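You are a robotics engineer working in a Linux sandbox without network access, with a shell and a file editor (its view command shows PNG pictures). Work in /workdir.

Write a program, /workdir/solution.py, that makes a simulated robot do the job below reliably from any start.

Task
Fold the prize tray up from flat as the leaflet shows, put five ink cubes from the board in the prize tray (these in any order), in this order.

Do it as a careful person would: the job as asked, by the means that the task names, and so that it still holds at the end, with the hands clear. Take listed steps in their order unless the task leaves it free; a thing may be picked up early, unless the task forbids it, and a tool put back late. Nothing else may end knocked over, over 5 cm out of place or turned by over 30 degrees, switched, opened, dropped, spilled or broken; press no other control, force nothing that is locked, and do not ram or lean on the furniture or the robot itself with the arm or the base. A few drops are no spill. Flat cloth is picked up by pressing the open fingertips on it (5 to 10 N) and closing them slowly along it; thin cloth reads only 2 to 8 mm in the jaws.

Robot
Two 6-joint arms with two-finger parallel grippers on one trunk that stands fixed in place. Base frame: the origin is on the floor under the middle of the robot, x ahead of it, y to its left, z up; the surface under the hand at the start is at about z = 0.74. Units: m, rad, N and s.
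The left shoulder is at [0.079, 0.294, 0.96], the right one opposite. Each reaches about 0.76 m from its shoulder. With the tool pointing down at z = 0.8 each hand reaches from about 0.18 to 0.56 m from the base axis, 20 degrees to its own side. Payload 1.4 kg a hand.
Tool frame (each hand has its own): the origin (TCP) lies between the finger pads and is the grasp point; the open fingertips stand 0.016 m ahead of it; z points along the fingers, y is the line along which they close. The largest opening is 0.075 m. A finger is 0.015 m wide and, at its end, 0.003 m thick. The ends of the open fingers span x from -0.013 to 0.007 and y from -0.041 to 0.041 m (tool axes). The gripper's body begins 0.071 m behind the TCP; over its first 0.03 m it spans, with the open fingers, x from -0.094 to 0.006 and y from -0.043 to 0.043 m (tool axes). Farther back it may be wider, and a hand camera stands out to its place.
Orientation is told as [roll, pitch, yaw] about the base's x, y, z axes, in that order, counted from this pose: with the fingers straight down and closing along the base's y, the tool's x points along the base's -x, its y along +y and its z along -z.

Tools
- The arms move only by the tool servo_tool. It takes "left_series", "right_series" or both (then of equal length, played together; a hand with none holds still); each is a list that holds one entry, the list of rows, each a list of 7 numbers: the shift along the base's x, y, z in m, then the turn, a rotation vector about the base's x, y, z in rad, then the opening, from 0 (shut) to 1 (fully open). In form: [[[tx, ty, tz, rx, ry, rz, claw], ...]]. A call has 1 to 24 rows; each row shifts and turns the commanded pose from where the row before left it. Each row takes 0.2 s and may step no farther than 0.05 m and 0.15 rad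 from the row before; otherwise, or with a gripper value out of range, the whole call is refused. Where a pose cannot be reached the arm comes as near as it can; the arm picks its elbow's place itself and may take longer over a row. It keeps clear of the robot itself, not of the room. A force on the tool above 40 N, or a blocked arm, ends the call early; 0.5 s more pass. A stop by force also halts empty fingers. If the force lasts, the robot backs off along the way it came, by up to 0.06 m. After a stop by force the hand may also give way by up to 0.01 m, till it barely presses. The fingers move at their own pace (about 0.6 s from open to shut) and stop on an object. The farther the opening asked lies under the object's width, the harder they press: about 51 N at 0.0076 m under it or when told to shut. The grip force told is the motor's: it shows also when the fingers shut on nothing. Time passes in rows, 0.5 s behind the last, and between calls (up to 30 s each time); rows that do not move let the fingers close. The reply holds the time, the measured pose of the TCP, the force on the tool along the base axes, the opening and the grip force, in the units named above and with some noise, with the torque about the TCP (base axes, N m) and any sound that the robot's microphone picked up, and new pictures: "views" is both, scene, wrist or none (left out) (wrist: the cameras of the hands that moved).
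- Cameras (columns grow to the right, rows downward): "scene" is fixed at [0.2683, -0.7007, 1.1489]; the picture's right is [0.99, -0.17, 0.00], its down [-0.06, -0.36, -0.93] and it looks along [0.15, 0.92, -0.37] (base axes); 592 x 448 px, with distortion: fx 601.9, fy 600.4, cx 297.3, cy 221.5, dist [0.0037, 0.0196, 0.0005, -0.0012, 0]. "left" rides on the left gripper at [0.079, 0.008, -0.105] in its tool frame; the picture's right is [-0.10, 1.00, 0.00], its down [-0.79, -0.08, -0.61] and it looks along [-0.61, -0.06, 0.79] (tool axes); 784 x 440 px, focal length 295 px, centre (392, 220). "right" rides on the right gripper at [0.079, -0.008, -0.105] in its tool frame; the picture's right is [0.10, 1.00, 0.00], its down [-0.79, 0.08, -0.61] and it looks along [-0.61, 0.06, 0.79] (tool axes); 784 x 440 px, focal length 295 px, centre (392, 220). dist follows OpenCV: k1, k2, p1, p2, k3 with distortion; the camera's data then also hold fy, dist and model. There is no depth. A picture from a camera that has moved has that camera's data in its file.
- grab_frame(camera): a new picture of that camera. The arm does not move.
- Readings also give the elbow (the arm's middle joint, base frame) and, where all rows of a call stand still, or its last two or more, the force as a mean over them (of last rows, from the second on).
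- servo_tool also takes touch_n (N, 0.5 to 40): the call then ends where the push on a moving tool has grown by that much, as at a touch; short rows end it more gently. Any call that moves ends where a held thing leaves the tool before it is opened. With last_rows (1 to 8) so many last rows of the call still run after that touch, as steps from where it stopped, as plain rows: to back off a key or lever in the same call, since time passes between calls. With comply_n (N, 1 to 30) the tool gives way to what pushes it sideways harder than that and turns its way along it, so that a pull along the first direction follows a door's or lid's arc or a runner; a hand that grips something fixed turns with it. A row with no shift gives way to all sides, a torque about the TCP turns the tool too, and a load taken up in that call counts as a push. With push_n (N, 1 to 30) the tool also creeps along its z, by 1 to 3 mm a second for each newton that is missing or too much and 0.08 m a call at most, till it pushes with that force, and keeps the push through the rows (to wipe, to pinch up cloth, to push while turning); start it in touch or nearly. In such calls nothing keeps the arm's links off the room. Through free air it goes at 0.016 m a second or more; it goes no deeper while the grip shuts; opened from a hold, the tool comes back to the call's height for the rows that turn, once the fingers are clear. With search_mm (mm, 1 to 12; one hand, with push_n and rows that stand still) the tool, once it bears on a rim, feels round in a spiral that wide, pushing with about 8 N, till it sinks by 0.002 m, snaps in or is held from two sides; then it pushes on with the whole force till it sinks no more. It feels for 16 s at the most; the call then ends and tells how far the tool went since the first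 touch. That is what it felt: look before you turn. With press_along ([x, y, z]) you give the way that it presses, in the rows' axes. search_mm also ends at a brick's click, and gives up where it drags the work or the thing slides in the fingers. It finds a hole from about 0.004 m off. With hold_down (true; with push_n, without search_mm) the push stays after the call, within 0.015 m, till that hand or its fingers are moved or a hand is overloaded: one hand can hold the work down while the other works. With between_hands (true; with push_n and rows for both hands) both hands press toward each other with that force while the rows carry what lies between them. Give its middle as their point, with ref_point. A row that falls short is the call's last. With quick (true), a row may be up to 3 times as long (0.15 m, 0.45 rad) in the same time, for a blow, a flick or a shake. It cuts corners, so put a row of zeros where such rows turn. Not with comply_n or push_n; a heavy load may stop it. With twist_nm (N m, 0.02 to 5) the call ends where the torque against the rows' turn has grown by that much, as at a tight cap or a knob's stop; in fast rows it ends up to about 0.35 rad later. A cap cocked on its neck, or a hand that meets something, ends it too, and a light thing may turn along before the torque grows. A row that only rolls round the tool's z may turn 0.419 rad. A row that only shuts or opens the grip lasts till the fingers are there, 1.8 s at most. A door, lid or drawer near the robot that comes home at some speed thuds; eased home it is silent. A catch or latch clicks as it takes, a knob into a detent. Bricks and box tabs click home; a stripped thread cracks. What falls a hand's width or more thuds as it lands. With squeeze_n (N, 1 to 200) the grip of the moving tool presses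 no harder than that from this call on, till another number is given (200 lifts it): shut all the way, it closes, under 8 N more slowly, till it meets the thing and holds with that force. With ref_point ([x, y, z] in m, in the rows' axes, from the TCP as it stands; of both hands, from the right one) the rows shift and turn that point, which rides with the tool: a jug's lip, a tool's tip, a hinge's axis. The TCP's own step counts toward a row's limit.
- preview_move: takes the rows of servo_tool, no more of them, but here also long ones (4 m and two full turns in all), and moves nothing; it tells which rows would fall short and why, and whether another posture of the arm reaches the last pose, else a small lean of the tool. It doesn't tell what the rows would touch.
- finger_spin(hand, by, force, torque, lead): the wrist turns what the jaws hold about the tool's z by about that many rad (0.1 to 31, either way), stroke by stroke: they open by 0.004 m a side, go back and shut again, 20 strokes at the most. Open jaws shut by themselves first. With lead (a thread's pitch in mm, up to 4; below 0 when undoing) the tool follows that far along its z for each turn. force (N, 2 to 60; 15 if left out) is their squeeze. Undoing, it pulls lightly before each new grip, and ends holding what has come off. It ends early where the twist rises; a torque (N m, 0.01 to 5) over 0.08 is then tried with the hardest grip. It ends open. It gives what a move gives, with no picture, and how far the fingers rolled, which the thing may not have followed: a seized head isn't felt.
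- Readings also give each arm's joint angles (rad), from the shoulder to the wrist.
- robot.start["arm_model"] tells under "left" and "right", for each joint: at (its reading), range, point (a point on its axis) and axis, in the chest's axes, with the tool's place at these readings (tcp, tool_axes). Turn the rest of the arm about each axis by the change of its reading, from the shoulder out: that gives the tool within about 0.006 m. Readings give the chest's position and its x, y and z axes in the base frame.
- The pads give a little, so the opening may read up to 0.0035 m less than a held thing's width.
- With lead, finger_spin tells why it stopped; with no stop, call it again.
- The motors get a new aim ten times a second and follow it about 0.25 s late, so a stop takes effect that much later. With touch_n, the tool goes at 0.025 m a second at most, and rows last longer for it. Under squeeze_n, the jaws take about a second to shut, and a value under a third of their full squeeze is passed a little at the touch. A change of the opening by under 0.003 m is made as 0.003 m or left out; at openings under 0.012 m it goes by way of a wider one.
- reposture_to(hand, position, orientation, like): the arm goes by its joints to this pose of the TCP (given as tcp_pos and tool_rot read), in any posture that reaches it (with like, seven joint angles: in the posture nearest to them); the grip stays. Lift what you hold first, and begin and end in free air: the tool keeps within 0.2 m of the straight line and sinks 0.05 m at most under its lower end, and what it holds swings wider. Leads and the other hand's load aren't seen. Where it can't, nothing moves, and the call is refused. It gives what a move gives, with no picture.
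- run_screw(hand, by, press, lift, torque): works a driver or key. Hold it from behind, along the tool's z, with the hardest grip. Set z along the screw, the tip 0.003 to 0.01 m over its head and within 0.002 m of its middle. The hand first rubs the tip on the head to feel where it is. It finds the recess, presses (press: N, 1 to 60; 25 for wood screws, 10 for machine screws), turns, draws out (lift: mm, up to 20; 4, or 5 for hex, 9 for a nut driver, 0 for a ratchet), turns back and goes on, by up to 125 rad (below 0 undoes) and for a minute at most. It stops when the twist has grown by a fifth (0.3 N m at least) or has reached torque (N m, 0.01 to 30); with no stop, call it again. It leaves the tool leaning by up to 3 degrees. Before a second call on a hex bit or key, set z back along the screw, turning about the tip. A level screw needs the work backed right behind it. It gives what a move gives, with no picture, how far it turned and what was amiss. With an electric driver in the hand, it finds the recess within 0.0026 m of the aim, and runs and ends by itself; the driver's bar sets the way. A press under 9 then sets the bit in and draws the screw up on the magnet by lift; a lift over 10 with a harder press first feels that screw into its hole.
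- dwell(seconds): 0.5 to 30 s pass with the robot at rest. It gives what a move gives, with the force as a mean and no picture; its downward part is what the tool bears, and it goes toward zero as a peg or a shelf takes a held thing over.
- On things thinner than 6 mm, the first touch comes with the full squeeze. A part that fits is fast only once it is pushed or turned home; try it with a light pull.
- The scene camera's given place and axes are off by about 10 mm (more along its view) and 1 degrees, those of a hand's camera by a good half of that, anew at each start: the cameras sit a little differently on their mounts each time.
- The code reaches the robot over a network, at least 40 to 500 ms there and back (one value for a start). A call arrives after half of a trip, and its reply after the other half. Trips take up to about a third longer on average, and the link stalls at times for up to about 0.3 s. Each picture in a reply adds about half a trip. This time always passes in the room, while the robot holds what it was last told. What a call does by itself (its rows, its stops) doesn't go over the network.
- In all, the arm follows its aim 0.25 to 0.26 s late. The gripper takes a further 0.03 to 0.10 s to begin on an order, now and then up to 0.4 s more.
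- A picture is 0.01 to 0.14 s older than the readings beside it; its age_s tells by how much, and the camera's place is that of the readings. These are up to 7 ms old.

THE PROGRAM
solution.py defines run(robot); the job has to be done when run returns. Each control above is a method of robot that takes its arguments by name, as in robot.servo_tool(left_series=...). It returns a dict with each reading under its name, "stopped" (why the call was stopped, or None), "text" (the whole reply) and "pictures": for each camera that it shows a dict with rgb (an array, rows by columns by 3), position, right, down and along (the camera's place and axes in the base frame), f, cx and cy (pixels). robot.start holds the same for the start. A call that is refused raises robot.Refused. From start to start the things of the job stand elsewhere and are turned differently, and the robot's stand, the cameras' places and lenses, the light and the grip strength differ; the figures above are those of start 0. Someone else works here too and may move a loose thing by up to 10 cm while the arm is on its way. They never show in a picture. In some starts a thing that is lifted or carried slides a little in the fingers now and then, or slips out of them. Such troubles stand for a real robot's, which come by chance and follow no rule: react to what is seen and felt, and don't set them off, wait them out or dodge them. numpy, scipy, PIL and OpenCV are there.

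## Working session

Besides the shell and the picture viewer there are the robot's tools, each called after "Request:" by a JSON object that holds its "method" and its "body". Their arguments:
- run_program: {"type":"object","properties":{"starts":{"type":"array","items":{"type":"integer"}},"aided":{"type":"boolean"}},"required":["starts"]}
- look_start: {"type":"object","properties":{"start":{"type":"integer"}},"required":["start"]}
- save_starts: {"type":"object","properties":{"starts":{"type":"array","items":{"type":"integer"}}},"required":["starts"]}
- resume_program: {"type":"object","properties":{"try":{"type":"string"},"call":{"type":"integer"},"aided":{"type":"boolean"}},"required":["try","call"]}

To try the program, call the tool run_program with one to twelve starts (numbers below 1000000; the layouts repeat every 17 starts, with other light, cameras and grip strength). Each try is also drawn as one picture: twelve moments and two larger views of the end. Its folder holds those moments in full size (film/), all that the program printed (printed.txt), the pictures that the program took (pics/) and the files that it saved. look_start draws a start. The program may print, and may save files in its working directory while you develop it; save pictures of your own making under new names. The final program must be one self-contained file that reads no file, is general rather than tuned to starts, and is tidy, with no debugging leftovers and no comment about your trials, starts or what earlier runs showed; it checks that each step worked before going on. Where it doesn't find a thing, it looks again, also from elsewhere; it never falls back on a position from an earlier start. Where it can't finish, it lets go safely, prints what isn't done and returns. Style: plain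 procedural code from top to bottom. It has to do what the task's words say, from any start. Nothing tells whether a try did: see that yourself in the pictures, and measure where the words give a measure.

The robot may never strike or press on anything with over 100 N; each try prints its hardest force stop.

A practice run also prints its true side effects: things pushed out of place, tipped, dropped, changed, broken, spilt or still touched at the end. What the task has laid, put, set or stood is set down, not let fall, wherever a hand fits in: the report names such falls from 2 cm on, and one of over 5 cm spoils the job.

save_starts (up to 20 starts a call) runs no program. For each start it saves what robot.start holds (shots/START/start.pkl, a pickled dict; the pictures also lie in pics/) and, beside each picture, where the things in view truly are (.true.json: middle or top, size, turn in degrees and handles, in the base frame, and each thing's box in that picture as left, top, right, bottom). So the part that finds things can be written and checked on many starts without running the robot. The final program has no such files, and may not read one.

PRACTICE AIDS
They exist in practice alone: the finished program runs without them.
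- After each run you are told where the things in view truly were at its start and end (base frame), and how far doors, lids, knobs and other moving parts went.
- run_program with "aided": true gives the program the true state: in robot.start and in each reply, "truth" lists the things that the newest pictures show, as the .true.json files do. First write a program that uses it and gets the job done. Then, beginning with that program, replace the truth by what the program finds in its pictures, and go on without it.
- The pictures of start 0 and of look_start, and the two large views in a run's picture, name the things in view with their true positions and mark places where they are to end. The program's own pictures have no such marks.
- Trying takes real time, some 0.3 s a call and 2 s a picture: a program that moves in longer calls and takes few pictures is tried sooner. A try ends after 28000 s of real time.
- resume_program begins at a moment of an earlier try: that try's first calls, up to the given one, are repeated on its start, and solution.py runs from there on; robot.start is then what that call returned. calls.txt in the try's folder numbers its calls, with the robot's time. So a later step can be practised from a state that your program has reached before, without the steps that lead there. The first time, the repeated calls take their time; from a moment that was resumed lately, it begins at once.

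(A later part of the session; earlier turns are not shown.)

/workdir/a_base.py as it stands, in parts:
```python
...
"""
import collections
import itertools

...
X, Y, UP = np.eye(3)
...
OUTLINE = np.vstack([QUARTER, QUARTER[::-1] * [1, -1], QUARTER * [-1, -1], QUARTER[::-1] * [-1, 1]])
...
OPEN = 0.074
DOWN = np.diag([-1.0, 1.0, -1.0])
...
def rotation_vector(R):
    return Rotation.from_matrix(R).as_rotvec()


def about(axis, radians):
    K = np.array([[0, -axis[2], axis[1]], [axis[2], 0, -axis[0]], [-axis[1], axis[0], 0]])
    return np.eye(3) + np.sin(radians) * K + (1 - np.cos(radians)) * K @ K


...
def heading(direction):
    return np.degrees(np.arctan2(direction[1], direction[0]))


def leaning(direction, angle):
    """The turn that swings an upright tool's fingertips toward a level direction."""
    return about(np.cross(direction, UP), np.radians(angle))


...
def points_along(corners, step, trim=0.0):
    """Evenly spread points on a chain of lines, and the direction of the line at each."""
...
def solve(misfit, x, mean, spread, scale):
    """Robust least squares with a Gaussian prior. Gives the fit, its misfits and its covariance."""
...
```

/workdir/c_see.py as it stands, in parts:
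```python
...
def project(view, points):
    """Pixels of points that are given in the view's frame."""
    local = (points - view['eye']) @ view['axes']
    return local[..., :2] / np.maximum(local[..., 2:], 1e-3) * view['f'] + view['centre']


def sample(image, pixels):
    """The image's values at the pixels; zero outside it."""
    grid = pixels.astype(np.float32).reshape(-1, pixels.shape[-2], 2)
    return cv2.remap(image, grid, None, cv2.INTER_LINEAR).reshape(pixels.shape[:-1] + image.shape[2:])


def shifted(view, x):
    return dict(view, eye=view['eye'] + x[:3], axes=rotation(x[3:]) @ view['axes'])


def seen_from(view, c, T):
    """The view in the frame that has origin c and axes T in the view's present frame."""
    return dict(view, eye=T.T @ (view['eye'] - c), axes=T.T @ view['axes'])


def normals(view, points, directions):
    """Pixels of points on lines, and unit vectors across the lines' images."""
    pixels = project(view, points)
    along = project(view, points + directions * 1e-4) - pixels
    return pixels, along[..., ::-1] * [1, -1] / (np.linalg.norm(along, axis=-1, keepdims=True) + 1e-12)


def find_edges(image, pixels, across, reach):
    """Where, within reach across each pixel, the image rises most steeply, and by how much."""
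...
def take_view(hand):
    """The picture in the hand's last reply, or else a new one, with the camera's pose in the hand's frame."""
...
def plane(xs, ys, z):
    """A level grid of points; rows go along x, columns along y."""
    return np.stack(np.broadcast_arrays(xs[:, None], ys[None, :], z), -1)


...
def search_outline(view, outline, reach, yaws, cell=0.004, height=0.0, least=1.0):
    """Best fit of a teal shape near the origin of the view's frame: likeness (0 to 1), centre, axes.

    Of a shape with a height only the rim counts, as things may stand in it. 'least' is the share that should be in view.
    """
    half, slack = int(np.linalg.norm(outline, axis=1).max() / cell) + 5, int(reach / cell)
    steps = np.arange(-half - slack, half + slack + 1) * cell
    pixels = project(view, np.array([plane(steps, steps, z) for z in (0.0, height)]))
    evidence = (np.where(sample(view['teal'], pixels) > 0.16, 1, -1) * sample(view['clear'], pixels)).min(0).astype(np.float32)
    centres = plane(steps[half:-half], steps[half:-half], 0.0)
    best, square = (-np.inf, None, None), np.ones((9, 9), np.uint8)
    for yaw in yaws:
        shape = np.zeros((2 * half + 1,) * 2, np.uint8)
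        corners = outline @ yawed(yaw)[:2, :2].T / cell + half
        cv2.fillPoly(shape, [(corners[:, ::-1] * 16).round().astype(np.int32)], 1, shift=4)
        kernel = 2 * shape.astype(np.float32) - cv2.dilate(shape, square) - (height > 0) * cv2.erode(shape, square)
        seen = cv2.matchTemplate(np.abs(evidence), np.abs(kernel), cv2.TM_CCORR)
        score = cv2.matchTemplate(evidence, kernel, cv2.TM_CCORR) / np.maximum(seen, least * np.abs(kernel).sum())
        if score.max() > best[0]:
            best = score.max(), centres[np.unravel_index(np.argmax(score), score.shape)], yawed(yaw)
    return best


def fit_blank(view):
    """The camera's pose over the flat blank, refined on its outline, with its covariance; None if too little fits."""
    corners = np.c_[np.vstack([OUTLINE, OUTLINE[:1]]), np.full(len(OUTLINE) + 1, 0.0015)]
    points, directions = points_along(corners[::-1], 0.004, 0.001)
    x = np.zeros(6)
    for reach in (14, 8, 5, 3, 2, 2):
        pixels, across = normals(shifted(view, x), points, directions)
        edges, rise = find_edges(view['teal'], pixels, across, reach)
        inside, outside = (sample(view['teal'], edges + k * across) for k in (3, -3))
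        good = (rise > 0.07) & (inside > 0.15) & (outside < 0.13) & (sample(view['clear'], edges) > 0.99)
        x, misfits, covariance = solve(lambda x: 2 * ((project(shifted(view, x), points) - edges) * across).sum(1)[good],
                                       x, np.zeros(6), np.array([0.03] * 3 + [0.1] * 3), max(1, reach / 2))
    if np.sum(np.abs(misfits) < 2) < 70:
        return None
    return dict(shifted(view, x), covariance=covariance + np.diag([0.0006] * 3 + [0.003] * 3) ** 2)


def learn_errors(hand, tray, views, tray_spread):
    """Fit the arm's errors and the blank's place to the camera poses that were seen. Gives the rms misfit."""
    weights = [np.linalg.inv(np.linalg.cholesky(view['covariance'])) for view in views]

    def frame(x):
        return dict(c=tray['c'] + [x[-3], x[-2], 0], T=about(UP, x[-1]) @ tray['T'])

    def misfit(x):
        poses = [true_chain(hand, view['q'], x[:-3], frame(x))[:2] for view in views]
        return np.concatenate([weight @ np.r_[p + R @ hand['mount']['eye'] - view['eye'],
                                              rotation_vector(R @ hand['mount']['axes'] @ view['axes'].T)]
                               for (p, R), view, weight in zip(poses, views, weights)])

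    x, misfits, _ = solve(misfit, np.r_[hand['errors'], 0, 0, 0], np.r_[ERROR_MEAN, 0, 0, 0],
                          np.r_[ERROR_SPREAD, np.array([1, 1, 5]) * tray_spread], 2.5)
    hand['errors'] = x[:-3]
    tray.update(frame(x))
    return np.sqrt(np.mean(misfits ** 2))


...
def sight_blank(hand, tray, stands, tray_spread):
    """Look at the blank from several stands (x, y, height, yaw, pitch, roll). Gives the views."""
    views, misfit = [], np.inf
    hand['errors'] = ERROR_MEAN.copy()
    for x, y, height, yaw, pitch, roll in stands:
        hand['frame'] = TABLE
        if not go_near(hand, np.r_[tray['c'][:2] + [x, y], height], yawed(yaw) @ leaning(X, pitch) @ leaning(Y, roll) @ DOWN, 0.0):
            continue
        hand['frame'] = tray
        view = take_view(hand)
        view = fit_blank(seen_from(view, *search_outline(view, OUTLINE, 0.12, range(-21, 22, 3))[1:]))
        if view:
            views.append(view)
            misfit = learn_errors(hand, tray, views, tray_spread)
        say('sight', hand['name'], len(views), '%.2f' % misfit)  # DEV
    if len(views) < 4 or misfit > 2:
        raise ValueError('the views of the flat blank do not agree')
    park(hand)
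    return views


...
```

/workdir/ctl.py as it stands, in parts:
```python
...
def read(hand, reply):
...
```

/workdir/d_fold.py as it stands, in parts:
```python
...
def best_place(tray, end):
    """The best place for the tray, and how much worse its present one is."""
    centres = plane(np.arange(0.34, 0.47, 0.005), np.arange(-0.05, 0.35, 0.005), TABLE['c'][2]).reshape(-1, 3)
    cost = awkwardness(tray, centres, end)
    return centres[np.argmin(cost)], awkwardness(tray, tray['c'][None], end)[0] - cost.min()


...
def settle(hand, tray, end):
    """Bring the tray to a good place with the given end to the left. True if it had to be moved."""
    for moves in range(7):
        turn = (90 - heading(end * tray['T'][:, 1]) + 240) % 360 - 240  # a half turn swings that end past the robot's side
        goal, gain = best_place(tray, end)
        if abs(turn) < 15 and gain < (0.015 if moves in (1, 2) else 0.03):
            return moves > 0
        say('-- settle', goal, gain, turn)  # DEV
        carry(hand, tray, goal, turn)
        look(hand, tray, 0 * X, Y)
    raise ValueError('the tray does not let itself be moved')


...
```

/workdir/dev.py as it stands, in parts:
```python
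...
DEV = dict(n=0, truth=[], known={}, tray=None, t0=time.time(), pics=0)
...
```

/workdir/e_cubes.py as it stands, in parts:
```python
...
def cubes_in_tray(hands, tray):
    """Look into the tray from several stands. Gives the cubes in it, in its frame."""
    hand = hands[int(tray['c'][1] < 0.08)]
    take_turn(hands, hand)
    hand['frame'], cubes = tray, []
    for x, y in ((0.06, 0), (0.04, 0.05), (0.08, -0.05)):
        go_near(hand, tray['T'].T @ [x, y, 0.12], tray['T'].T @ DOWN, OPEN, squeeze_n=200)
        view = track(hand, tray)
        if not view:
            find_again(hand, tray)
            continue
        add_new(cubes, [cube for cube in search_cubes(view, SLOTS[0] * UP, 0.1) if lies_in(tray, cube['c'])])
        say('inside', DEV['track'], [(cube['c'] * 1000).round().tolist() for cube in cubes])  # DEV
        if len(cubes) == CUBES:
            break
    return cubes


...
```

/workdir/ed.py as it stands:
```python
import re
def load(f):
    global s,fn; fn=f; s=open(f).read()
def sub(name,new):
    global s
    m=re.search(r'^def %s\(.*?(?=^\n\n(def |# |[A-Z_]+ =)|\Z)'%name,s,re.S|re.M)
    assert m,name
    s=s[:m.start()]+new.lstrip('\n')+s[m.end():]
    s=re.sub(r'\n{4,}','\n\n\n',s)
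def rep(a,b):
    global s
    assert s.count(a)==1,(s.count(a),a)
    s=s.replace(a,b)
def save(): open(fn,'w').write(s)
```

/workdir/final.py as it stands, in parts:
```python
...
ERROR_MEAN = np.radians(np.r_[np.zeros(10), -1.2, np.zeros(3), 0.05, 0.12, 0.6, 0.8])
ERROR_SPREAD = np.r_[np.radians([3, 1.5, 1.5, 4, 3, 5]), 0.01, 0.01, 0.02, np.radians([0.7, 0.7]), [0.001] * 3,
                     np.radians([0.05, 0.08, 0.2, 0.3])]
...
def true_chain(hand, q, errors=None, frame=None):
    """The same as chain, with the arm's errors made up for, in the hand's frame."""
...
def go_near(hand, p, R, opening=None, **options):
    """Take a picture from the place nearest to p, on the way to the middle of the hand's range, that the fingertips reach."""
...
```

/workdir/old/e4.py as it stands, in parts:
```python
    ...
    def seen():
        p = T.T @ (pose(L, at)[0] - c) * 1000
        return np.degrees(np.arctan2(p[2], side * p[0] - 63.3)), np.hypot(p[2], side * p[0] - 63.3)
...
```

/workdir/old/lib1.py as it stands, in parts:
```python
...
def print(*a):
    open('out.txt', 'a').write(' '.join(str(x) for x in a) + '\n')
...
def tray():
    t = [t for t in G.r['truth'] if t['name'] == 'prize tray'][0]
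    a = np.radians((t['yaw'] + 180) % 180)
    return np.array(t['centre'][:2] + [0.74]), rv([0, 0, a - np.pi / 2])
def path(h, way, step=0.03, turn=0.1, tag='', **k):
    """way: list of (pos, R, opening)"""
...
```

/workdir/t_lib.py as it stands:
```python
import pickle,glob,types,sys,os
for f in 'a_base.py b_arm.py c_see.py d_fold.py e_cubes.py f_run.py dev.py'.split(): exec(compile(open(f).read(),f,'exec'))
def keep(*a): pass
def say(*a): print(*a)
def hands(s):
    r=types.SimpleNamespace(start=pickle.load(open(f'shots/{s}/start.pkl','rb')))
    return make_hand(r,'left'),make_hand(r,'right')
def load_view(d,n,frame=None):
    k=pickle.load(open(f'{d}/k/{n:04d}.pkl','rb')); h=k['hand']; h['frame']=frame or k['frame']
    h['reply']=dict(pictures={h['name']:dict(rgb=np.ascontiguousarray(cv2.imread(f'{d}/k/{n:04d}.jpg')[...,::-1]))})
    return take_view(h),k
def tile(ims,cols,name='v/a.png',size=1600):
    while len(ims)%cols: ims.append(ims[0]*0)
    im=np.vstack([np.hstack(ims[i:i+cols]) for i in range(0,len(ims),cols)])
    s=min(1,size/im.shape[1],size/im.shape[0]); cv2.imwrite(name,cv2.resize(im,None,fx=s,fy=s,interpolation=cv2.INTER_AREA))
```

View /workdir/v/a.png

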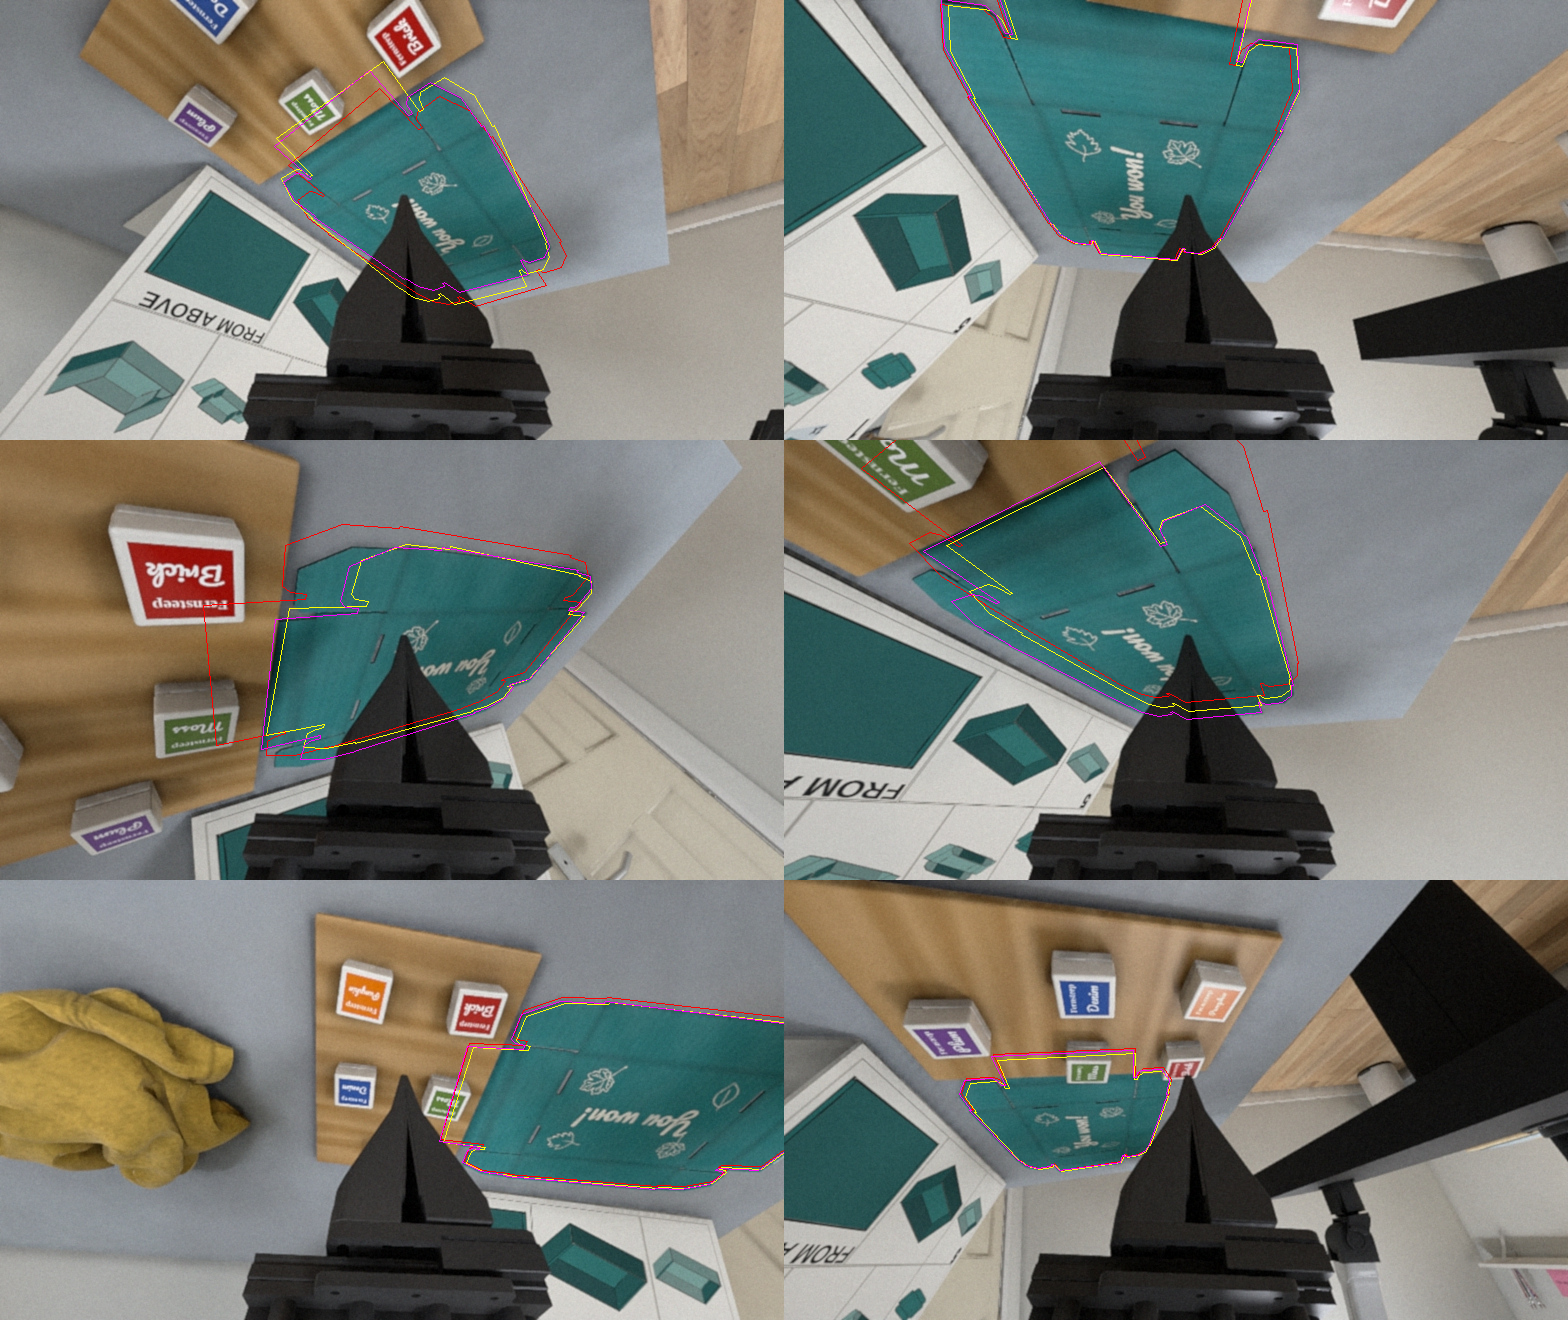

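```bash
cd /workdir && cat > /tmp/e2.py <<'EOF'
exec(open('ed.py').read())
load('c_see.py')
rep('''    evidence = (np.where(sample(view['teal'], pixels) > 0.16, 1, -1) * sample(view['clear'], pixels)).min(0).astype(np.float32)
''','''    teal = sample(view['teal'], pixels)
    votes = np.select([teal > 0.16, teal > -0.13], [1, -1], 0)  # wood tells nothing: the board may lie on the card
    evidence = (votes * sample(view['clear'], pixels)).min(0).astype(np.float32)
''')
sub('learn_errors','''
def fit_errors(hand, tray, views, tray_spread):
    """The arm's errors and the blank's place that best explain the camera poses that were seen."""
    weights = [np.linalg.inv(np.linalg.cholesky(view['covariance'])) for view in views]

    def frame(x):
        return dict(c=tray['c'] + [x[-3], x[-2], 0], T=about(UP, x[-1]) @ tray['T'])

    def misfit(x):
        poses = [true_chain(hand, view['q'], x[:-3], frame(x))[:2] for view in views]
        return np.concatenate([weight @ np.r_[p + R @ hand['mount']['eye'] - view['eye'],
                                              rotation_vector(R @ hand['mount']['axes'] @ view['axes'].T)]
                               for (p, R), view, weight in zip(poses, views, weights)])

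    x, misfits, _ = solve(misfit, np.r_[hand['errors'], 0, 0, 0], np.r_[ERROR_MEAN, 0, 0, 0],
                          np.r_[ERROR_SPREAD, np.array([1, 1, 5]) * tray_spread], 2.5)
    return dict(errors=x[:-3], frame=frame(x), views=list(views), misfit=np.sqrt(np.mean(misfits ** 2)))


def learn_errors(hand, tray, views, tray_spread):
    """Set the arm's errors and the blank's place by the views, less one if they disagree. Gives those that were used."""
    fit = fit_errors(hand, tray, views, tray_spread)
    if fit['misfit'] > 2 and len(views) > 1:
        fit = min((fit_errors(hand, tray, rest, tray_spread) for rest in itertools.combinations(views, len(views) - 1)),
                  key=lambda fit: fit['misfit'])
    say('sight', hand['name'], len(views), len(fit['views']), '%.2f' % fit['misfit'])  # DEV
    hand['errors'] = fit['errors']
    tray.update(fit['frame'])
    return fit['views']
''')
rep("    views, misfit = [], np.inf\n","    views = []\n")
rep('''            views.append(view)
            misfit = learn_errors(hand, tray, views, tray_spread)
        say('sight', hand['name'], len(views), '%.2f' % misfit)  # DEV
    if len(views) < 4 or misfit > 2:
''','''            views = learn_errors(hand, tray, views + [view], tray_spread)
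    if len(views) < 4 or fit_errors(hand, tray, views, tray_spread)['misfit'] > 2:
''')
save()
load('d_fold.py')
rep('''        goal, gain = best_place(tray, end)
        if abs(turn) < 15''','''        goal, gain = best_place(tray, end if abs(turn) < 120 else -end)  # it slides before it turns
        if abs(turn) < 15''')
save()
load('e_cubes.py')
rep("for x, y in ((0.06, 0), (0.04, 0.05), (0.08, -0.05)):\n        go_near(hand, tray['T'].T @ [x, y, 0.12], tray['T'].T @ DOWN, OPEN, squeeze_n=200)",
"for x, y, pitch in ((0, 0, 0), (0.02, 0.04, -15), (0, -0.04, -15), (-0.03, 0, 5)):\n        go_near(hand, tray['T'].T @ [x, y, 0.12], tray['T'].T @ leaning(X, pitch) @ DOWN, OPEN, squeeze_n=200)")
save()
load('a_base.py')
rep("import collections\n","")
save()
EOF
python3 /tmp/e2.py; grep -n "collections" *.py | grep -v "solution\|final" | head -3; python3 - <<'EOF'
exec(open('t_lib.py').read())
import time
for d in sorted(glob.glob('runs/070_*')+glob.glob('runs/062_*')):
    out=[]
    for n in range(1,20):
        if not os.path.exists(f'{d}/k/{n:04d}.pkl'): continue
        v,k=load_view(d,n)
        if 'wall' not in k['frame']:
            l,c,T=search_outline(v,OUTLINE,0.4,range(-90,90,4)); out.append('F%.2f'%l); continue
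        l,c,T=search_outline(v,OUTLINE,0.12,range(-21,22,3))
        f=fit_blank(seen_from(v,c,T))
        out.append('%s%.2f:%s'%(k['hand']['name'][0],l,'-' if not f else '%.0f'%(1000*np.linalg.norm(f['eye']-v['eye']))))
    print(d[5:],' '.join(out))
EOF
```

```text
t_lift.py:1:import re,glob,sys,collections
t_lift.py:2:rows=collections.defaultdict(list)
062_start34 F0.65 l0.72:26 l0.69:4 l0.67:2 l0.51:3 l0.59:3 l0.50:1 l0.75:1 r0.58:12 r0.65:1 r0.66:1 r0.51:1 r0.56:3 r0.79:2 r0.64:3 l0.67:2
062_start35 F0.71 l0.80:16 l0.72:1 l0.68:2 l0.55:4 l0.66:2 l0.27:- l0.53:1 l0.73:1 r0.61:3 r0.66:2 r0.68:1 r0.52:1 r0.58:2 r0.77:2 r0.66:2 l0.67:4
062_start38 F0.77 l0.71:28 l0.70:0 l0.56:2 l0.50:1 l0.57:3 l0.58:2 l0.70:2 r0.69:20 r0.60:2 r0.76:1 r0.53:0 r0.61:1 r0.73:1 r0.58:1 l0.65:3
062_start40 F0.71 l0.74:17 l0.67:4 l0.53:2 l0.51:4 l0.58:4 l0.29:- l0.59:3 l0.66:3 r0.68:12 r0.66:1 r0.75:1 r0.49:3 r0.67:3 r0.71:2 r0.56:2 l0.63:2
062_start41 F0.53 F0.74 l0.65:17 l0.66:2 l0.53:1 l0.50:1 l0.58:3 l0.25:- l0.57:3 l0.58:3 r0.48:11 r0.64:4 r0.60:34 r0.53:13 r0.70:5 r0.69:3
062_start42 F0.68 l0.66:27 l0.66:1 l0.53:2 l0.55:3 l0.65:1 l0.65:1 l0.61:1 r0.74:23 r0.61:1 r0.72:3 r0.56:0 r0.66:2 r0.68:2 r0.54:2 l0.62:1
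062_start44 F0.63 l0.64:26 l0.62:3 l0.45:3 l0.53:1 l0.60:2 l0.25:- l0.65:3 l0.57:1 r0.56:11 r0.59:1 r0.69:2 r0.75:1 r0.60:3 r0.53:1 l0.59:1
062_start45 F0.74 l0.68:18 l0.65:4 l0.67:3 l0.52:3 l0.61:3 l0.47:1 l0.74:2 r0.63:4 r0.69:1 r0.70:1 r0.35:1 r0.68:1 r0.82:2 r0.69:2 l0.63:2
062_start46 F0.74 l0.66:31 l0.66:2 l0.56:2 l0.50:3 l0.59:2 l0.39:0 l0.57:3 l0.69:2 r0.64:11 r0.60:1 r0.75:2 r0.47:2 r0.61:2 r0.70:2 r0.59:3 l0.62:1
062_start50 F0.74 l0.53:14 l0.53:3 l0.43:3 l0.66:2 l0.69:1 l0.42:1 l0.70:1 l0.52:2 r0.71:8 r0.78:2 r0.61:2 r0.65:1 r0.83:2 r0.70:3 r0.63:1 l0.53:1
070_start52 F0.61 l0.76:13 l0.68:1 l0.65:2 l0.49:3 l0.61:1 l0.22:- l0.49:1 l0.70:2 r0.64:2 r0.65:3 r0.70:1 r0.54:1 r0.58:2 r0.78:2 r0.67:1 l0.63:3
070_start57 F0.71 l0.79:12 l0.72:5 l0.57:3 l0.56:3 l0.63:2 l0.35:- l0.63:3 l0.69:2 r0.66:13 r0.62:1 r0.73:1 r0.48:3 r0.64:3 r0.67:3 r0.50:1 l0.68:3
070_start58 F0.54 F0.73 l0.64:11 l0.64:3 l0.52:1 l0.48:3 l0.58:2 l0.21:- l0.53:4 l0.55:3 r0.47:6 r0.65:4 r0.59:36 r0.49:13 r0.66:4 r0.66:4
070_start62 F0.75 l0.67:23 l0.61:6 l0.68:1 l0.50:2 l0.58:3 l0.47:2 l0.75:1 r0.58:4 r0.68:1 r0.67:2 r0.35:1 r0.64:1 r0.75:2 r0.65:2 l0.62:3
```

```bash
cd /workdir && python3 - <<'EOF'
exec(open('t_lib.py').read())
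ims=[]
for d,n in (('070_start58',14),('070_start58',16),('062_start41',14)):
    v,k=load_view('runs/'+d,n)
    l,c,T=search_outline(v,OUTLINE,0.12,range(-21,22,3)); print(l,c,heading(T[:,0]))
    steps=np.arange(-0.26,0.26,0.001)
    px=project(v,plane(steps,steps,0.0)); t=sample(v['teal'],px); cl=sample(v['clear'],px)
    im=np.dstack([(t>0.16)*255,(t<-0.13)*255,np.zeros_like(t)+80]).astype(np.uint8)*(cl>0.5)[...,None].astype(np.uint8)
    O=np.c_[OUTLINE,np.zeros(len(OUTLINE))]
    for P,col in ((O,(0,0,255)),(O@T.T+c,(0,255,255))): cv2.polylines(im,[((P[:,1::-1]+0.26)*1000).round().astype(np.int32)],True,col,1)
    ims.append(im)
tile(ims,3)
EOF
grep "^sight" runs/062_start41/out.txt | tr '\n' ';'
```

```text
0.5938505 [0.012 0.036 0.   ] -3.0000000000000004
0.48744082 [0.012 0.028 0.   ] 0.0
0.6032241 [0.012 0.04  0.   ] 0.0
sight left 1 0.01;sight left 2 0.39;sight left 3 0.37;sight left 4 0.48;sight left 5 0.58;sight left 5 0.58;sight left 6 0.79;sight left 7 0.86;sight right 1 0.06;sight right 2 0.62;sight right 3 12.54;sight right 3 12.54;sight right 4 11.35;sight right 5 10.30;sight left 1 0.01;sight left 2 0.45;sight left 3 0.42;sight left 4 0.60;sight left 5 0.70;sight left 5 0.70;sight left 6 0.94;sight left 7 0.97;sight right 1 0.06;sight right 2 0.74;sight right 3 0.79;sight right 4 0.98;sight right 5 0.96;sight right 6 1.17;sight right 7 1.20;
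```

View /workdir/v/a.png

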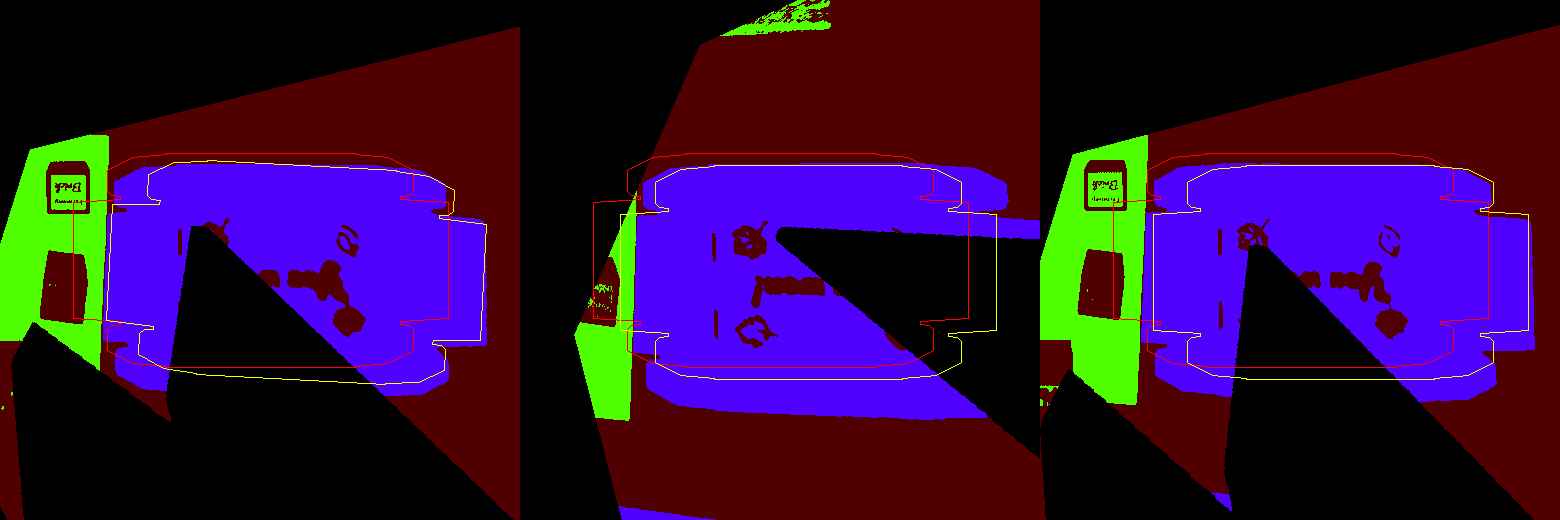

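```bash
cd /workdir && cat > /tmp/e3.py <<'EOF'
exec(open('ed.py').read())
load('c_see.py')
rep('''        view = take_view(hand)
        view = fit_blank(seen_from(view, *search_outline(view, OUTLINE, 0.12, range(-21, 22, 3))[1:]))
        if view:''','''        view = fit_blank(align_blank(take_view(hand)))
        if view:''')
rep('''def fit_blank(view):''','''def align_blank(view):
    """The view, shifted and turned so that the flat blank lies roughly at the origin of its frame."""
    guesses = [seen_from(view, height * UP, np.eye(3)) for height in (-0.016, 0, 0.016)]
    fits = [search_outline(guess, OUTLINE, 0.12, range(-21, 22, 3)) for guess in guesses]
    best = np.argmax([fit[0] for fit in fits])
    return seen_from(guesses[best], *fits[best][1:])


def fit_blank(view):''')
save()
EOF
python3 /tmp/e3.py; python3 - <<'EOF'
exec(open('t_lib.py').read())
import time
def say(*a): out.append('%d>%d %s'%a[2:])
for d in sorted(glob.glob('runs/070_*')+glob.glob('runs/062_*')):
    H={}
    for n in range(1,19):
        if not os.path.exists(f'{d}/k/{n:04d}.pkl'): continue
        k=pickle.load(open(f'{d}/k/{n:04d}.pkl','rb'))
        if 'wall' not in k['frame'] or k['hand']['width']>0.02: continue
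        nm=k['hand']['name']
        if nm not in H:
            if H: print(d[5:],' | '.join(out))
            H[nm]=dict(errors=ERROR_MEAN.copy(),views=[],tray=dict(k['frame'])); out=[]
        S=H[nm]; h=k['hand']; h['errors']=S['errors']; h['frame']=S['tray']
        h['reply']=dict(pictures={nm:dict(rgb=np.ascontiguousarray(cv2.imread(f'{d}/k/{n:04d}.jpg')[...,::-1]))})
        f=fit_blank(align_blank(take_view(h)))
        if f:
            S['views']=learn_errors(h,S['tray'],S['views']+[f],0.1 if nm=='left' else 1e-5); S['errors']=h['errors']
        else: out.append('-')
    print(d[5:],' | '.join(out))
EOF
```

```text
062_start34 1>1 0.02 | 2>2 0.73 | 3>3 0.68 | 4>4 1.17 | 5>5 1.29 | 6>6 1.29 | 7>7 1.25
062_start34 1>1 0.01 | 2>2 0.32 | 3>3 0.34 | 4>4 0.33 | 5>5 0.64 | 6>6 0.73 | 7>7 0.82
062_start35 1>1 0.01 | 2>2 0.24 | 3>3 0.49 | 4>4 1.05 | 5>5 1.01 | - | 6>6 1.08 | 7>7 1.03
062_start35 1>1 0.02 | 2>2 0.35 | 3>3 0.36 | 4>4 0.44 | 5>5 0.53 | 6>6 0.63 | 7>7 0.63
062_start38 1>1 0.01 | 2>2 0.12 | 3>3 0.37 | 4>4 0.52 | 5>5 0.63 | 6>6 0.86 | 7>7 0.92
062_start38 1>1 0.04 | 2>2 0.33 | 3>3 0.34 | 4>4 0.39 | 5>5 0.47 | 6>6 0.54 | 7>7 0.53
062_start40 1>1 0.00 | 2>2 0.34 | 3>3 0.52 | 4>4 0.87 | 5>5 0.90 | - | 6>6 1.01 | 7>7 1.04
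062_start40 1>1 0.03 | 2>2 0.55 | 3>3 0.66 | 4>4 0.82 | 5>5 1.02 | 6>6 1.15 | 7>7 1.22
062_start41 1>1 0.01 | 2>2 0.39 | - | 3>3 0.50 | 4>4 0.59 | - | 5>5 0.83 | 6>6 0.89
062_start41 1>1 0.06 | 2>2 0.61 | 3>3 1.94 | 4>3 1.88 | 4>4 1.97 | 5>4 1.96
062_start42 1>1 0.02 | 2>2 0.34 | 3>3 0.42 | 4>4 0.73 | 5>5 0.76 | 6>6 0.80 | 7>7 0.79
062_start42 1>1 0.05 | 2>2 0.39 | 3>3 0.56 | 4>4 0.50 | 5>5 0.68 | 6>6 0.70 | 7>7 0.80
062_start44 1>1 0.01 | 2>2 0.26 | 3>3 0.51 | 4>4 0.58 | 5>5 0.63 | - | 6>6 0.76 | 7>7 0.81
062_start44 1>1 0.01 | 2>2 0.30 | 3>3 0.39 | 4>4 0.47 | 5>5 0.65 | 6>6 0.66
062_start45 1>1 0.02 | 2>2 0.73 | 3>3 0.71 | 4>4 0.95 | 5>5 1.05 | 6>6 1.08 | 7>7 1.03
062_start45 1>1 0.02 | 2>2 0.55 | 3>3 0.49 | 4>4 0.53 | 5>5 0.63 | 6>6 0.82 | 7>7 0.86
062_start46 1>1 0.01 | 2>2 0.43 | 3>3 0.70 | 4>4 0.94 | 5>5 0.91 | 6>6 1.00 | 7>7 1.21 | 8>8 1.23
062_start46 1>1 0.03 | 2>2 0.50 | 3>3 0.66 | 4>4 0.74 | 5>5 0.80 | 6>6 0.90 | 7>7 1.07
062_start50 1>1 0.01 | 2>2 0.36 | 3>3 0.60 | 4>4 0.76 | 5>5 0.69 | 6>6 0.68 | 7>7 0.70 | 8>8 0.74
062_start50 1>1 0.01 | 2>2 0.34 | 3>3 0.60 | 4>4 0.58 | 5>5 0.68 | 6>6 0.76 | 7>7 0.79
070_start52 1>1 0.01 | 2>2 0.18 | 3>3 0.45 | 4>4 0.79 | 5>5 0.83 | - | 6>6 0.84 | 7>7 0.82
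070_start52 1>1 0.01 | 2>2 0.42 | 3>3 0.45 | 4>4 0.49 | 5>5 0.60 | 6>6 0.74 | 7>7 0.73
070_start57 1>1 0.00 | 2>2 0.34 | 3>3 0.70 | 4>4 0.95 | 5>5 0.93 | - | 6>6 1.10 | 7>7 1.09
070_start57 1>1 0.04 | 2>2 0.49 | 3>3 0.61 | 4>4 0.78 | 5>5 0.94 | 6>6 1.10 | 7>7 1.08
070_start58 1>1 0.01 | 2>2 0.52 | 3>2 0.52 | 3>3 0.93 | 4>4 0.92 | - | 5>5 1.27 | 6>6 1.25
070_start58 1>1 0.05 | 2>2 0.64 | 3>2 0.64 | 3>2 0.64 | 3>3 0.78 | 4>3 0.77
070_start62 1>1 0.03 | 2>2 0.71 | 3>3 0.67 | 4>4 0.80 | 5>5 0.93 | 6>6 0.99 | 7>7 0.97
070_start62 1>1 0.02 | 2>2 0.48 | 3>3 0.53 | 4>4 0.54 | 5>5 0.62 | 6>6 0.76 | 7>7 0.88
```

```bash
cd /workdir && cat > /tmp/e4.py <<'EOF'
exec(open('ed.py').read())
load('c_see.py')
rep('''        view = fit_blank(align_blank(take_view(hand)))
        if view:''','''        view = locate_camera(take_view(hand))
        if view['fitting'] >= 70:''')
i=s.index('def align_blank'); j=s.index('def fit_blank'); 
import ed
EOF
python3 - <<'EOF'
exec(open('/workdir/ed.py').read())
import os; os.chdir('/workdir')
load('c_see.py')
rep('''        view = fit_blank(align_blank(take_view(hand)))
        if view:''','''        view = locate_camera(take_view(hand))
        if view['fitting'] >= 70:''')
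s=s[:s.index('def align_blank')]+s[s.index('def fit_blank'):]
sub('fit_blank','''
def fit_blank(view):
    """The camera's pose over the flat blank, refined on its outline, with its covariance and how many points are fitting."""
    corners = np.c_[np.vstack([OUTLINE, OUTLINE[:1]]), np.full(len(OUTLINE) + 1, 0.0015)]
    points, directions = points_along(corners[::-1], 0.004, 0.001)
    x = np.zeros(6)
    for reach in (24, 14, 8, 5, 3, 2, 2):
        pixels, across = normals(shifted(view, x), points, directions)
        edges, rise = find_edges(view['teal'], pixels, across, reach)
        inside, outside = (sample(view['teal'], edges + k * across) for k in (3, -3))
        good = (rise > 0.07) & (inside > 0.15) & (np.abs(outside) < 0.13) & (sample(view['clear'], edges) > 0.99)
        x, misfits, covariance = solve(lambda x: 2 * ((project(shifted(view, x), points) - edges) * across).sum(1)[good],
                                       x, np.zeros(6), np.array([0.03] * 3 + [0.1] * 3), max(1, reach / 2))
    return dict(shifted(view, x), covariance=covariance + np.diag([0.0006] * 3 + [0.003] * 3) ** 2, fitting=np.sum(np.abs(misfits) < 2))


def locate_camera(view):
    """The best fit to the flat blank from several first guesses."""
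    guesses = [seen_from(view, height * UP, np.eye(3)) for height in (-0.016, 0, 0.016)]
    guesses = [seen_from(guess, *search_outline(guess, OUTLINE, 0.12, range(-21, 22, 3))[1:]) for guess in guesses]
    guesses = [view] + [seen_from(guess, along * Y, np.eye(3)) for guess in guesses for along in (-0.02, 0, 0.02)]
    return max((fit_blank(guess) for guess in guesses), key=lambda fit: fit['fitting'])
''')
save()
EOF
cat > t_sur.py <<'EOF'
exec(open('t_lib.py').read())
import time
def say(*a): out.append('%d>%d %s'%a[2:]+' n%d'%f['fitting'])
for d in sorted(sum([glob.glob('runs/%s*'%a) for a in sys.argv[1:]],[])):
    H={}
    for n in range(1,19):
        if not os.path.exists(f'{d}/k/{n:04d}.pkl'): continue
        k=pickle.load(open(f'{d}/k/{n:04d}.pkl','rb'))
        if 'wall' not in k['frame'] or k['hand']['width']>0.02: continue
        nm=k['hand']['name']
        if nm not in H:
            if H: print(d[5:],' | '.join(out))
            H[nm]=dict(errors=ERROR_MEAN.copy(),views=[],tray=dict(k['frame'])); out=[]
        S=H[nm]; h=k['hand']; h['errors']=S['errors']; h['frame']=S['tray']
        h['reply']=dict(pictures={nm:dict(rgb=np.ascontiguousarray(cv2.imread(f'{d}/k/{n:04d}.jpg')[...,::-1]))})
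        t=time.time(); f=locate_camera(take_view(h)); t=time.time()-t
        if f['fitting']>=70:
            S['views']=learn_errors(h,S['tray'],S['views']+[f],0.1 if nm=='left' else 1e-5); S['errors']=h['errors']
        else: out.append('-')
    print(d[5:],' | '.join(out),'%.1fs'%t)
EOF
python3 t_sur.py 070 062_start41 062_start40 062_start45 062_start46 062_start34 061_start24
```

```text
061_start24 1>1 0.01 n183 | 2>2 0.43 n130 | 3>3 0.46 n115 | 4>4 0.53 n124 | 5>5 0.65 n166 | - | 6>6 1.08 n136 | 7>7 1.10 n175
061_start24 1>1 0.06 n166 | 2>2 0.53 n172 0.3s
062_start34 1>1 0.02 n187 | 2>2 0.75 n161 | 3>3 0.70 n159 | 4>4 1.18 n148 | 5>5 1.30 n172 | 6>6 1.30 n137 | 7>7 1.25 n230
062_start34 1>1 0.01 n162 | 2>2 0.32 n164 | 3>3 0.34 n196 | 4>4 0.34 n148 | 5>5 0.64 n155 | 6>6 0.73 n200 | 7>7 0.82 n196 0.3s
062_start40 1>1 0.00 n184 | 2>2 0.34 n141 | 3>3 0.53 n107 | 4>4 0.86 n133 | 5>5 0.89 n166 | - | 6>6 1.01 n151 | 7>7 1.02 n186
062_start40 1>1 0.03 n191 | 2>2 0.54 n191 | 3>3 0.66 n201 | 4>4 0.82 n127 | 5>5 1.03 n177 | 6>6 1.15 n169 | 7>7 1.22 n161 0.3s
062_start41 1>1 0.01 n187 | 2>2 0.40 n128 | 3>3 0.37 n117 | 4>4 0.48 n131 | 5>5 0.58 n166 | - | 6>6 0.78 n147 | 7>7 0.85 n181
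062_start41 1>1 0.06 n171 | 2>2 0.61 n177 | 3>3 1.93 n184 | 4>3 1.88 n185 | 4>4 1.97 n159 | 5>5 1.90 n186 0.3s
062_start45 1>1 0.02 n174 | 2>2 0.76 n150 | 3>3 0.72 n166 | 4>4 0.95 n149 | 5>5 1.05 n174 | 6>6 1.08 n126 | 7>7 1.03 n228
062_start45 1>1 0.02 n187 | 2>2 0.56 n214 | 3>3 0.50 n191 | 4>4 0.53 n99 | 5>5 0.63 n178 | 6>6 0.83 n223 | 7>7 0.87 n199 0.2s
062_start46 1>1 0.02 n163 | 2>2 0.53 n132 | 3>3 0.75 n130 | 4>4 1.04 n133 | 5>5 0.96 n169 | 6>6 1.04 n106 | 7>7 1.34 n152 | 8>8 1.34 n209
062_start46 1>1 0.03 n208 | 2>2 0.49 n157 | 3>3 0.66 n225 | 4>4 0.72 n152 | 5>5 0.78 n160 | 6>6 0.89 n166 | 7>7 1.07 n192 0.2s
070_start52 1>1 0.01 n236 | 2>2 0.25 n149 | 3>3 0.48 n148 | 4>4 0.81 n143 | 5>5 0.86 n166 | - | 6>6 0.87 n129 | 7>7 0.85 n220
070_start52 1>1 0.01 n179 | 2>2 0.42 n167 | 3>3 0.45 n203 | 4>4 0.49 n158 | 5>5 0.60 n160 | 6>6 0.74 n202 | 7>7 0.73 n199 0.2s
070_start57 1>1 0.00 n203 | 2>2 0.33 n154 | 3>3 0.61 n121 | 4>4 0.90 n154 | 5>5 0.88 n191 | - | 6>6 1.06 n160 | 7>7 1.05 n198
070_start57 1>1 0.04 n189 | 2>2 0.49 n177 | 3>3 0.61 n195 | 4>4 0.77 n124 | 5>5 0.94 n170 | 6>6 1.09 n165 | 7>7 1.08 n153 0.2s
070_start58 1>1 0.01 n182 | 2>2 0.52 n120 | 3>3 0.52 n104 | 4>4 0.84 n126 | 5>5 0.87 n162 | - | 6>6 1.17 n142 | 7>7 1.16 n175
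070_start58 1>1 0.05 n164 | 2>2 0.65 n177 | 3>3 1.42 n177 | 4>3 1.37 n178 | 4>4 1.55 n156 | 5>5 1.52 n144 0.2s
070_start62 1>1 0.03 n171 | 2>2 0.70 n143 | 3>3 0.66 n150 | 4>4 0.79 n140 | 5>5 0.91 n162 | 6>6 0.98 n130 | 7>7 0.96 n232
070_start62 1>1 0.02 n187 | 2>2 0.48 n216 | 3>3 0.53 n183 | 4>4 0.54 n107 | 5>5 0.62 n179 | 6>6 0.76 n190 | 7>7 0.88 n208 0.2s
```

```bash
cd /workdir && cat > /tmp/t5.py <<'EOF'
exec(open('t_lib.py').read())
def say(*a): pass
for d in ('runs/070_start58','runs/062_start41'):
  for rng in ((12,19),(31,39)):
    views=[];S=None
    for n in range(*rng):
        if not os.path.exists(f'{d}/k/{n:04d}.pkl'): continue
        k=pickle.load(open(f'{d}/k/{n:04d}.pkl','rb'))
        if 'wall' not in k['frame'] or k['hand']['width']>0.02 or k['hand']['name']!='right': continue
        h=k['hand']; tray=dict(k['frame']); h['frame']=tray
        h['reply']=dict(pictures={'right':dict(rgb=np.ascontiguousarray(cv2.imread(f'{d}/k/{n:04d}.jpg')[...,::-1]))})
        f=locate_camera(take_view(h)); f['n']=n; f['aim']=h['aim']; views.append(f)
    if not views: continue
    h['errors']=ERROR_MEAN.copy()
    for _ in range(3): fit=fit_errors(h,tray,views,1e-5); h['errors']=fit['errors']
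    print(d,fit['misfit'],np.degrees(fit['errors'][:6]).round(1))
    for v in views:
        p,R=true_chain(h,v['q'],fit['errors'],fit['frame'])[:2]
        print(v['n'],v['fitting'],((p+R@h['mount']['eye']-v['eye'])*1000).round(1),np.degrees(rotation_vector(R@h['mount']['axes']@v['axes'].T)).round(1),'q',v['q'].round(2),'q-aim',np.degrees(v['q']-v['aim']).round(1))
print(h['limits'].round(2))
EOF
python3 /tmp/t5.py
```

```text
runs/070_start58 2.9722765407772593 [ 0.7 -0.9  4.3 -7.1 -0.4 -1.9]
12 164 [-0.8  0.9 -1.3] [-0.1 -0.   0.1] q [ 0.66  1.06  0.63  1.27  1.53 -0.12] q-aim [ 0.1 -1.9  3.4 -1.7 -0.2  0. ]
13 177 [-0.4 -0.5 -0.1] [-0.3  0.1  0. ] q [ 0.64  1.32  0.31  1.28  1.23 -0.84] q-aim [ 0.2  2.8 -8.2  4.8  0.4 -0.1]
14 176 [-0.2 -0.1  4.3] [ 0.3 -0.2 -0.1] q [0.57 1.16 0.85 0.84 1.15 0.48] q-aim [-0.4  0.7  3.4 -2.3 -0.5  0.1]
16 178 [1.3 2.9 7.6] [ 0.9 -1.1  0.2] q [ 0.74  1.09  0.87  0.76  1.43 -0.23] q-aim [ 0.4  0.2  1.4  0.8  0.8 -0.3]
17 155 [ 0.5 -1.6  0.7] [ 0.   0.3 -0.2] q [0.49 1.03 0.78 1.38 1.59 0.52] q-aim [ 0.8  1.  -2.8  1.1  1.1  0.2]
18 144 [0.2 0.1 0.1] [-0.3  0.1 -0. ] q [ 0.33  1.04  0.82  1.46  1.08 -1.28] q-aim [-0.   0.6 -2.1  1.4 -0.3  0.1]
runs/070_start58 4.782412293122223 [ 0.2 -1.5  1.1 -3.8 -0.8 -2.5]
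33 161 [-1.   1.2 -1.4] [-0.   0.2  0.1] q [ 0.65  1.07  0.59  1.29  1.53 -0.14] q-aim [-0.3 -1.2  1.5 -0.5 -0.4 -0.7]
34 173 [2.1 0.4 0.2] [-0.1 -0.1  0. ] q [ 0.64  1.27  0.44  1.2   1.23 -0.83] q-aim [ 0.2 -1.6  3.  -1.6  0.1  0.4]
35 183 [-0.2 -0.3  1. ] [-0.2  0.3 -0.1] q [0.57 1.18 0.73 0.91 1.16 0.48] q-aim [-0.1  1.  -0.5  0.1  0.2  0.1]
36 145 [-1.6 -0.6 -0.7] [-0.  -0.3  0.3] q [ 0.76  1.32  0.31  1.24  1.8  -0.42] q-aim [-0.3  0.5 -4.1  2.7 -0.4 -0.1]
37 173 [8.7 7.3 8.4] [ 1.7 -1.9 -0.2] q [ 0.73  1.12  0.83  0.75  1.41 -0.24] q-aim [ 0.3  0.9  1.3 -1.7 -0.  -0.5]
38 152 [ 0.8 -1.5  0.5] [ 0.2  0.2 -0.2] q [0.47 1.05 0.74 1.41 1.58 0.52] q-aim [-0.1  1.8 -3.3  1.7  0.1 -0.2]
runs/062_start41 3.3696383922692963 [ 0.7  1.2  1.9 -6.8 -0.2 -1.4]
12 171 [-1.1  0.8 -1.1] [-0.4  0.2 -0.1] q [ 0.66  1.09  0.59  1.29  1.54 -0.11] q-aim [ 0.3  0.5 -0.6  0.2  0.2  0.6]
13 177 [ 0.1  0.1 -0.3] [-0.7  0.3  0. ] q [ 0.63  1.24  0.5   1.18  1.22 -0.86] q-aim [-0.2 -3.3  6.4 -2.8  0.1 -0.3]
14 184 [0.4 0.4 3.4] [ 0.4 -0.4 -0. ] q [0.57 1.19 0.71 0.94 1.16 0.47] q-aim [ 0.2  1.2 -1.1  1.1  0.3  0.1]
16 185 [0.9 4.7 8. ] [ 1.  -1.2  0.2] q [ 0.73  1.09  0.83  0.78  1.43 -0.25] q-aim [ 0.  -0.8  1.4 -0.   0.5 -0.5]
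17 159 [-0.4 -1.8 -0.4] [ 0.1  0.1 -0.3] q [0.48 1.04 0.77 1.4  1.58 0.51] q-aim [ 0.7  1.4 -3.   1.6  0.6  0.4]
18 186 [-0.1 -1.5  0.2] [-0.3  0.   0.2] q [ 0.31  0.95  0.99  1.41  1.07 -1.32] q-aim [-0.3  1.1 -2.6  2.2 -0.8 -0.5]
runs/062_start41 1.1836726073706225 [ 0.3  0.5 -1.2 -3.3 -0.1 -1.9]
33 172 [-1.1  0.7 -0.5] [ 0.  -0.   0.1] q [ 0.66  1.08  0.57  1.31  1.53 -0.12] q-aim [ 0.1  0.2 -1.5  1.1 -0.3  0. ]
34 178 [ 2.3 -0.1 -0.2] [-0.3  0.1  0.1] q [ 0.64  1.29  0.41  1.21  1.22 -0.85] q-aim [-0.  -0.5  1.5 -1.   0.1 -0. ]
35 185 [0.7 0.4 0.6] [ 0.3 -0.1 -0. ] q [0.57 1.17 0.76 0.91 1.16 0.47] q-aim [-0.1 -0.1  1.7 -0.5  0.  -0.1]
36 149 [-1.1  0.5 -0.4] [ 0.  -0.2  0.1] q [ 0.73  1.05  0.88  0.94  1.79 -0.46] q-aim [-0.4  0.3 -1.9  0.6 -0.9 -0.7]
37 181 [-0.1 -0.6  0.4] [-0.2  0.3 -0.1] q [ 0.73  1.12  0.78  0.79  1.41 -0.25] q-aim [ 0.1  0.7 -1.3  0.7  0.  -0.5]
38 160 [ 0.2 -2.4 -0.7] [ 0.2  0.  -0.1] q [0.47 1.03 0.81 1.37 1.56 0.51] q-aim [-0.1 -0.6  2.1 -1.2 -0.4  0.1]
[[-2.58  3.02]
 [-1.54  2.06]
 [ 0.3   3.05]
 [-1.54  1.54]
 [ 0.03  3.11]
 [-2.06  2.06]]
```

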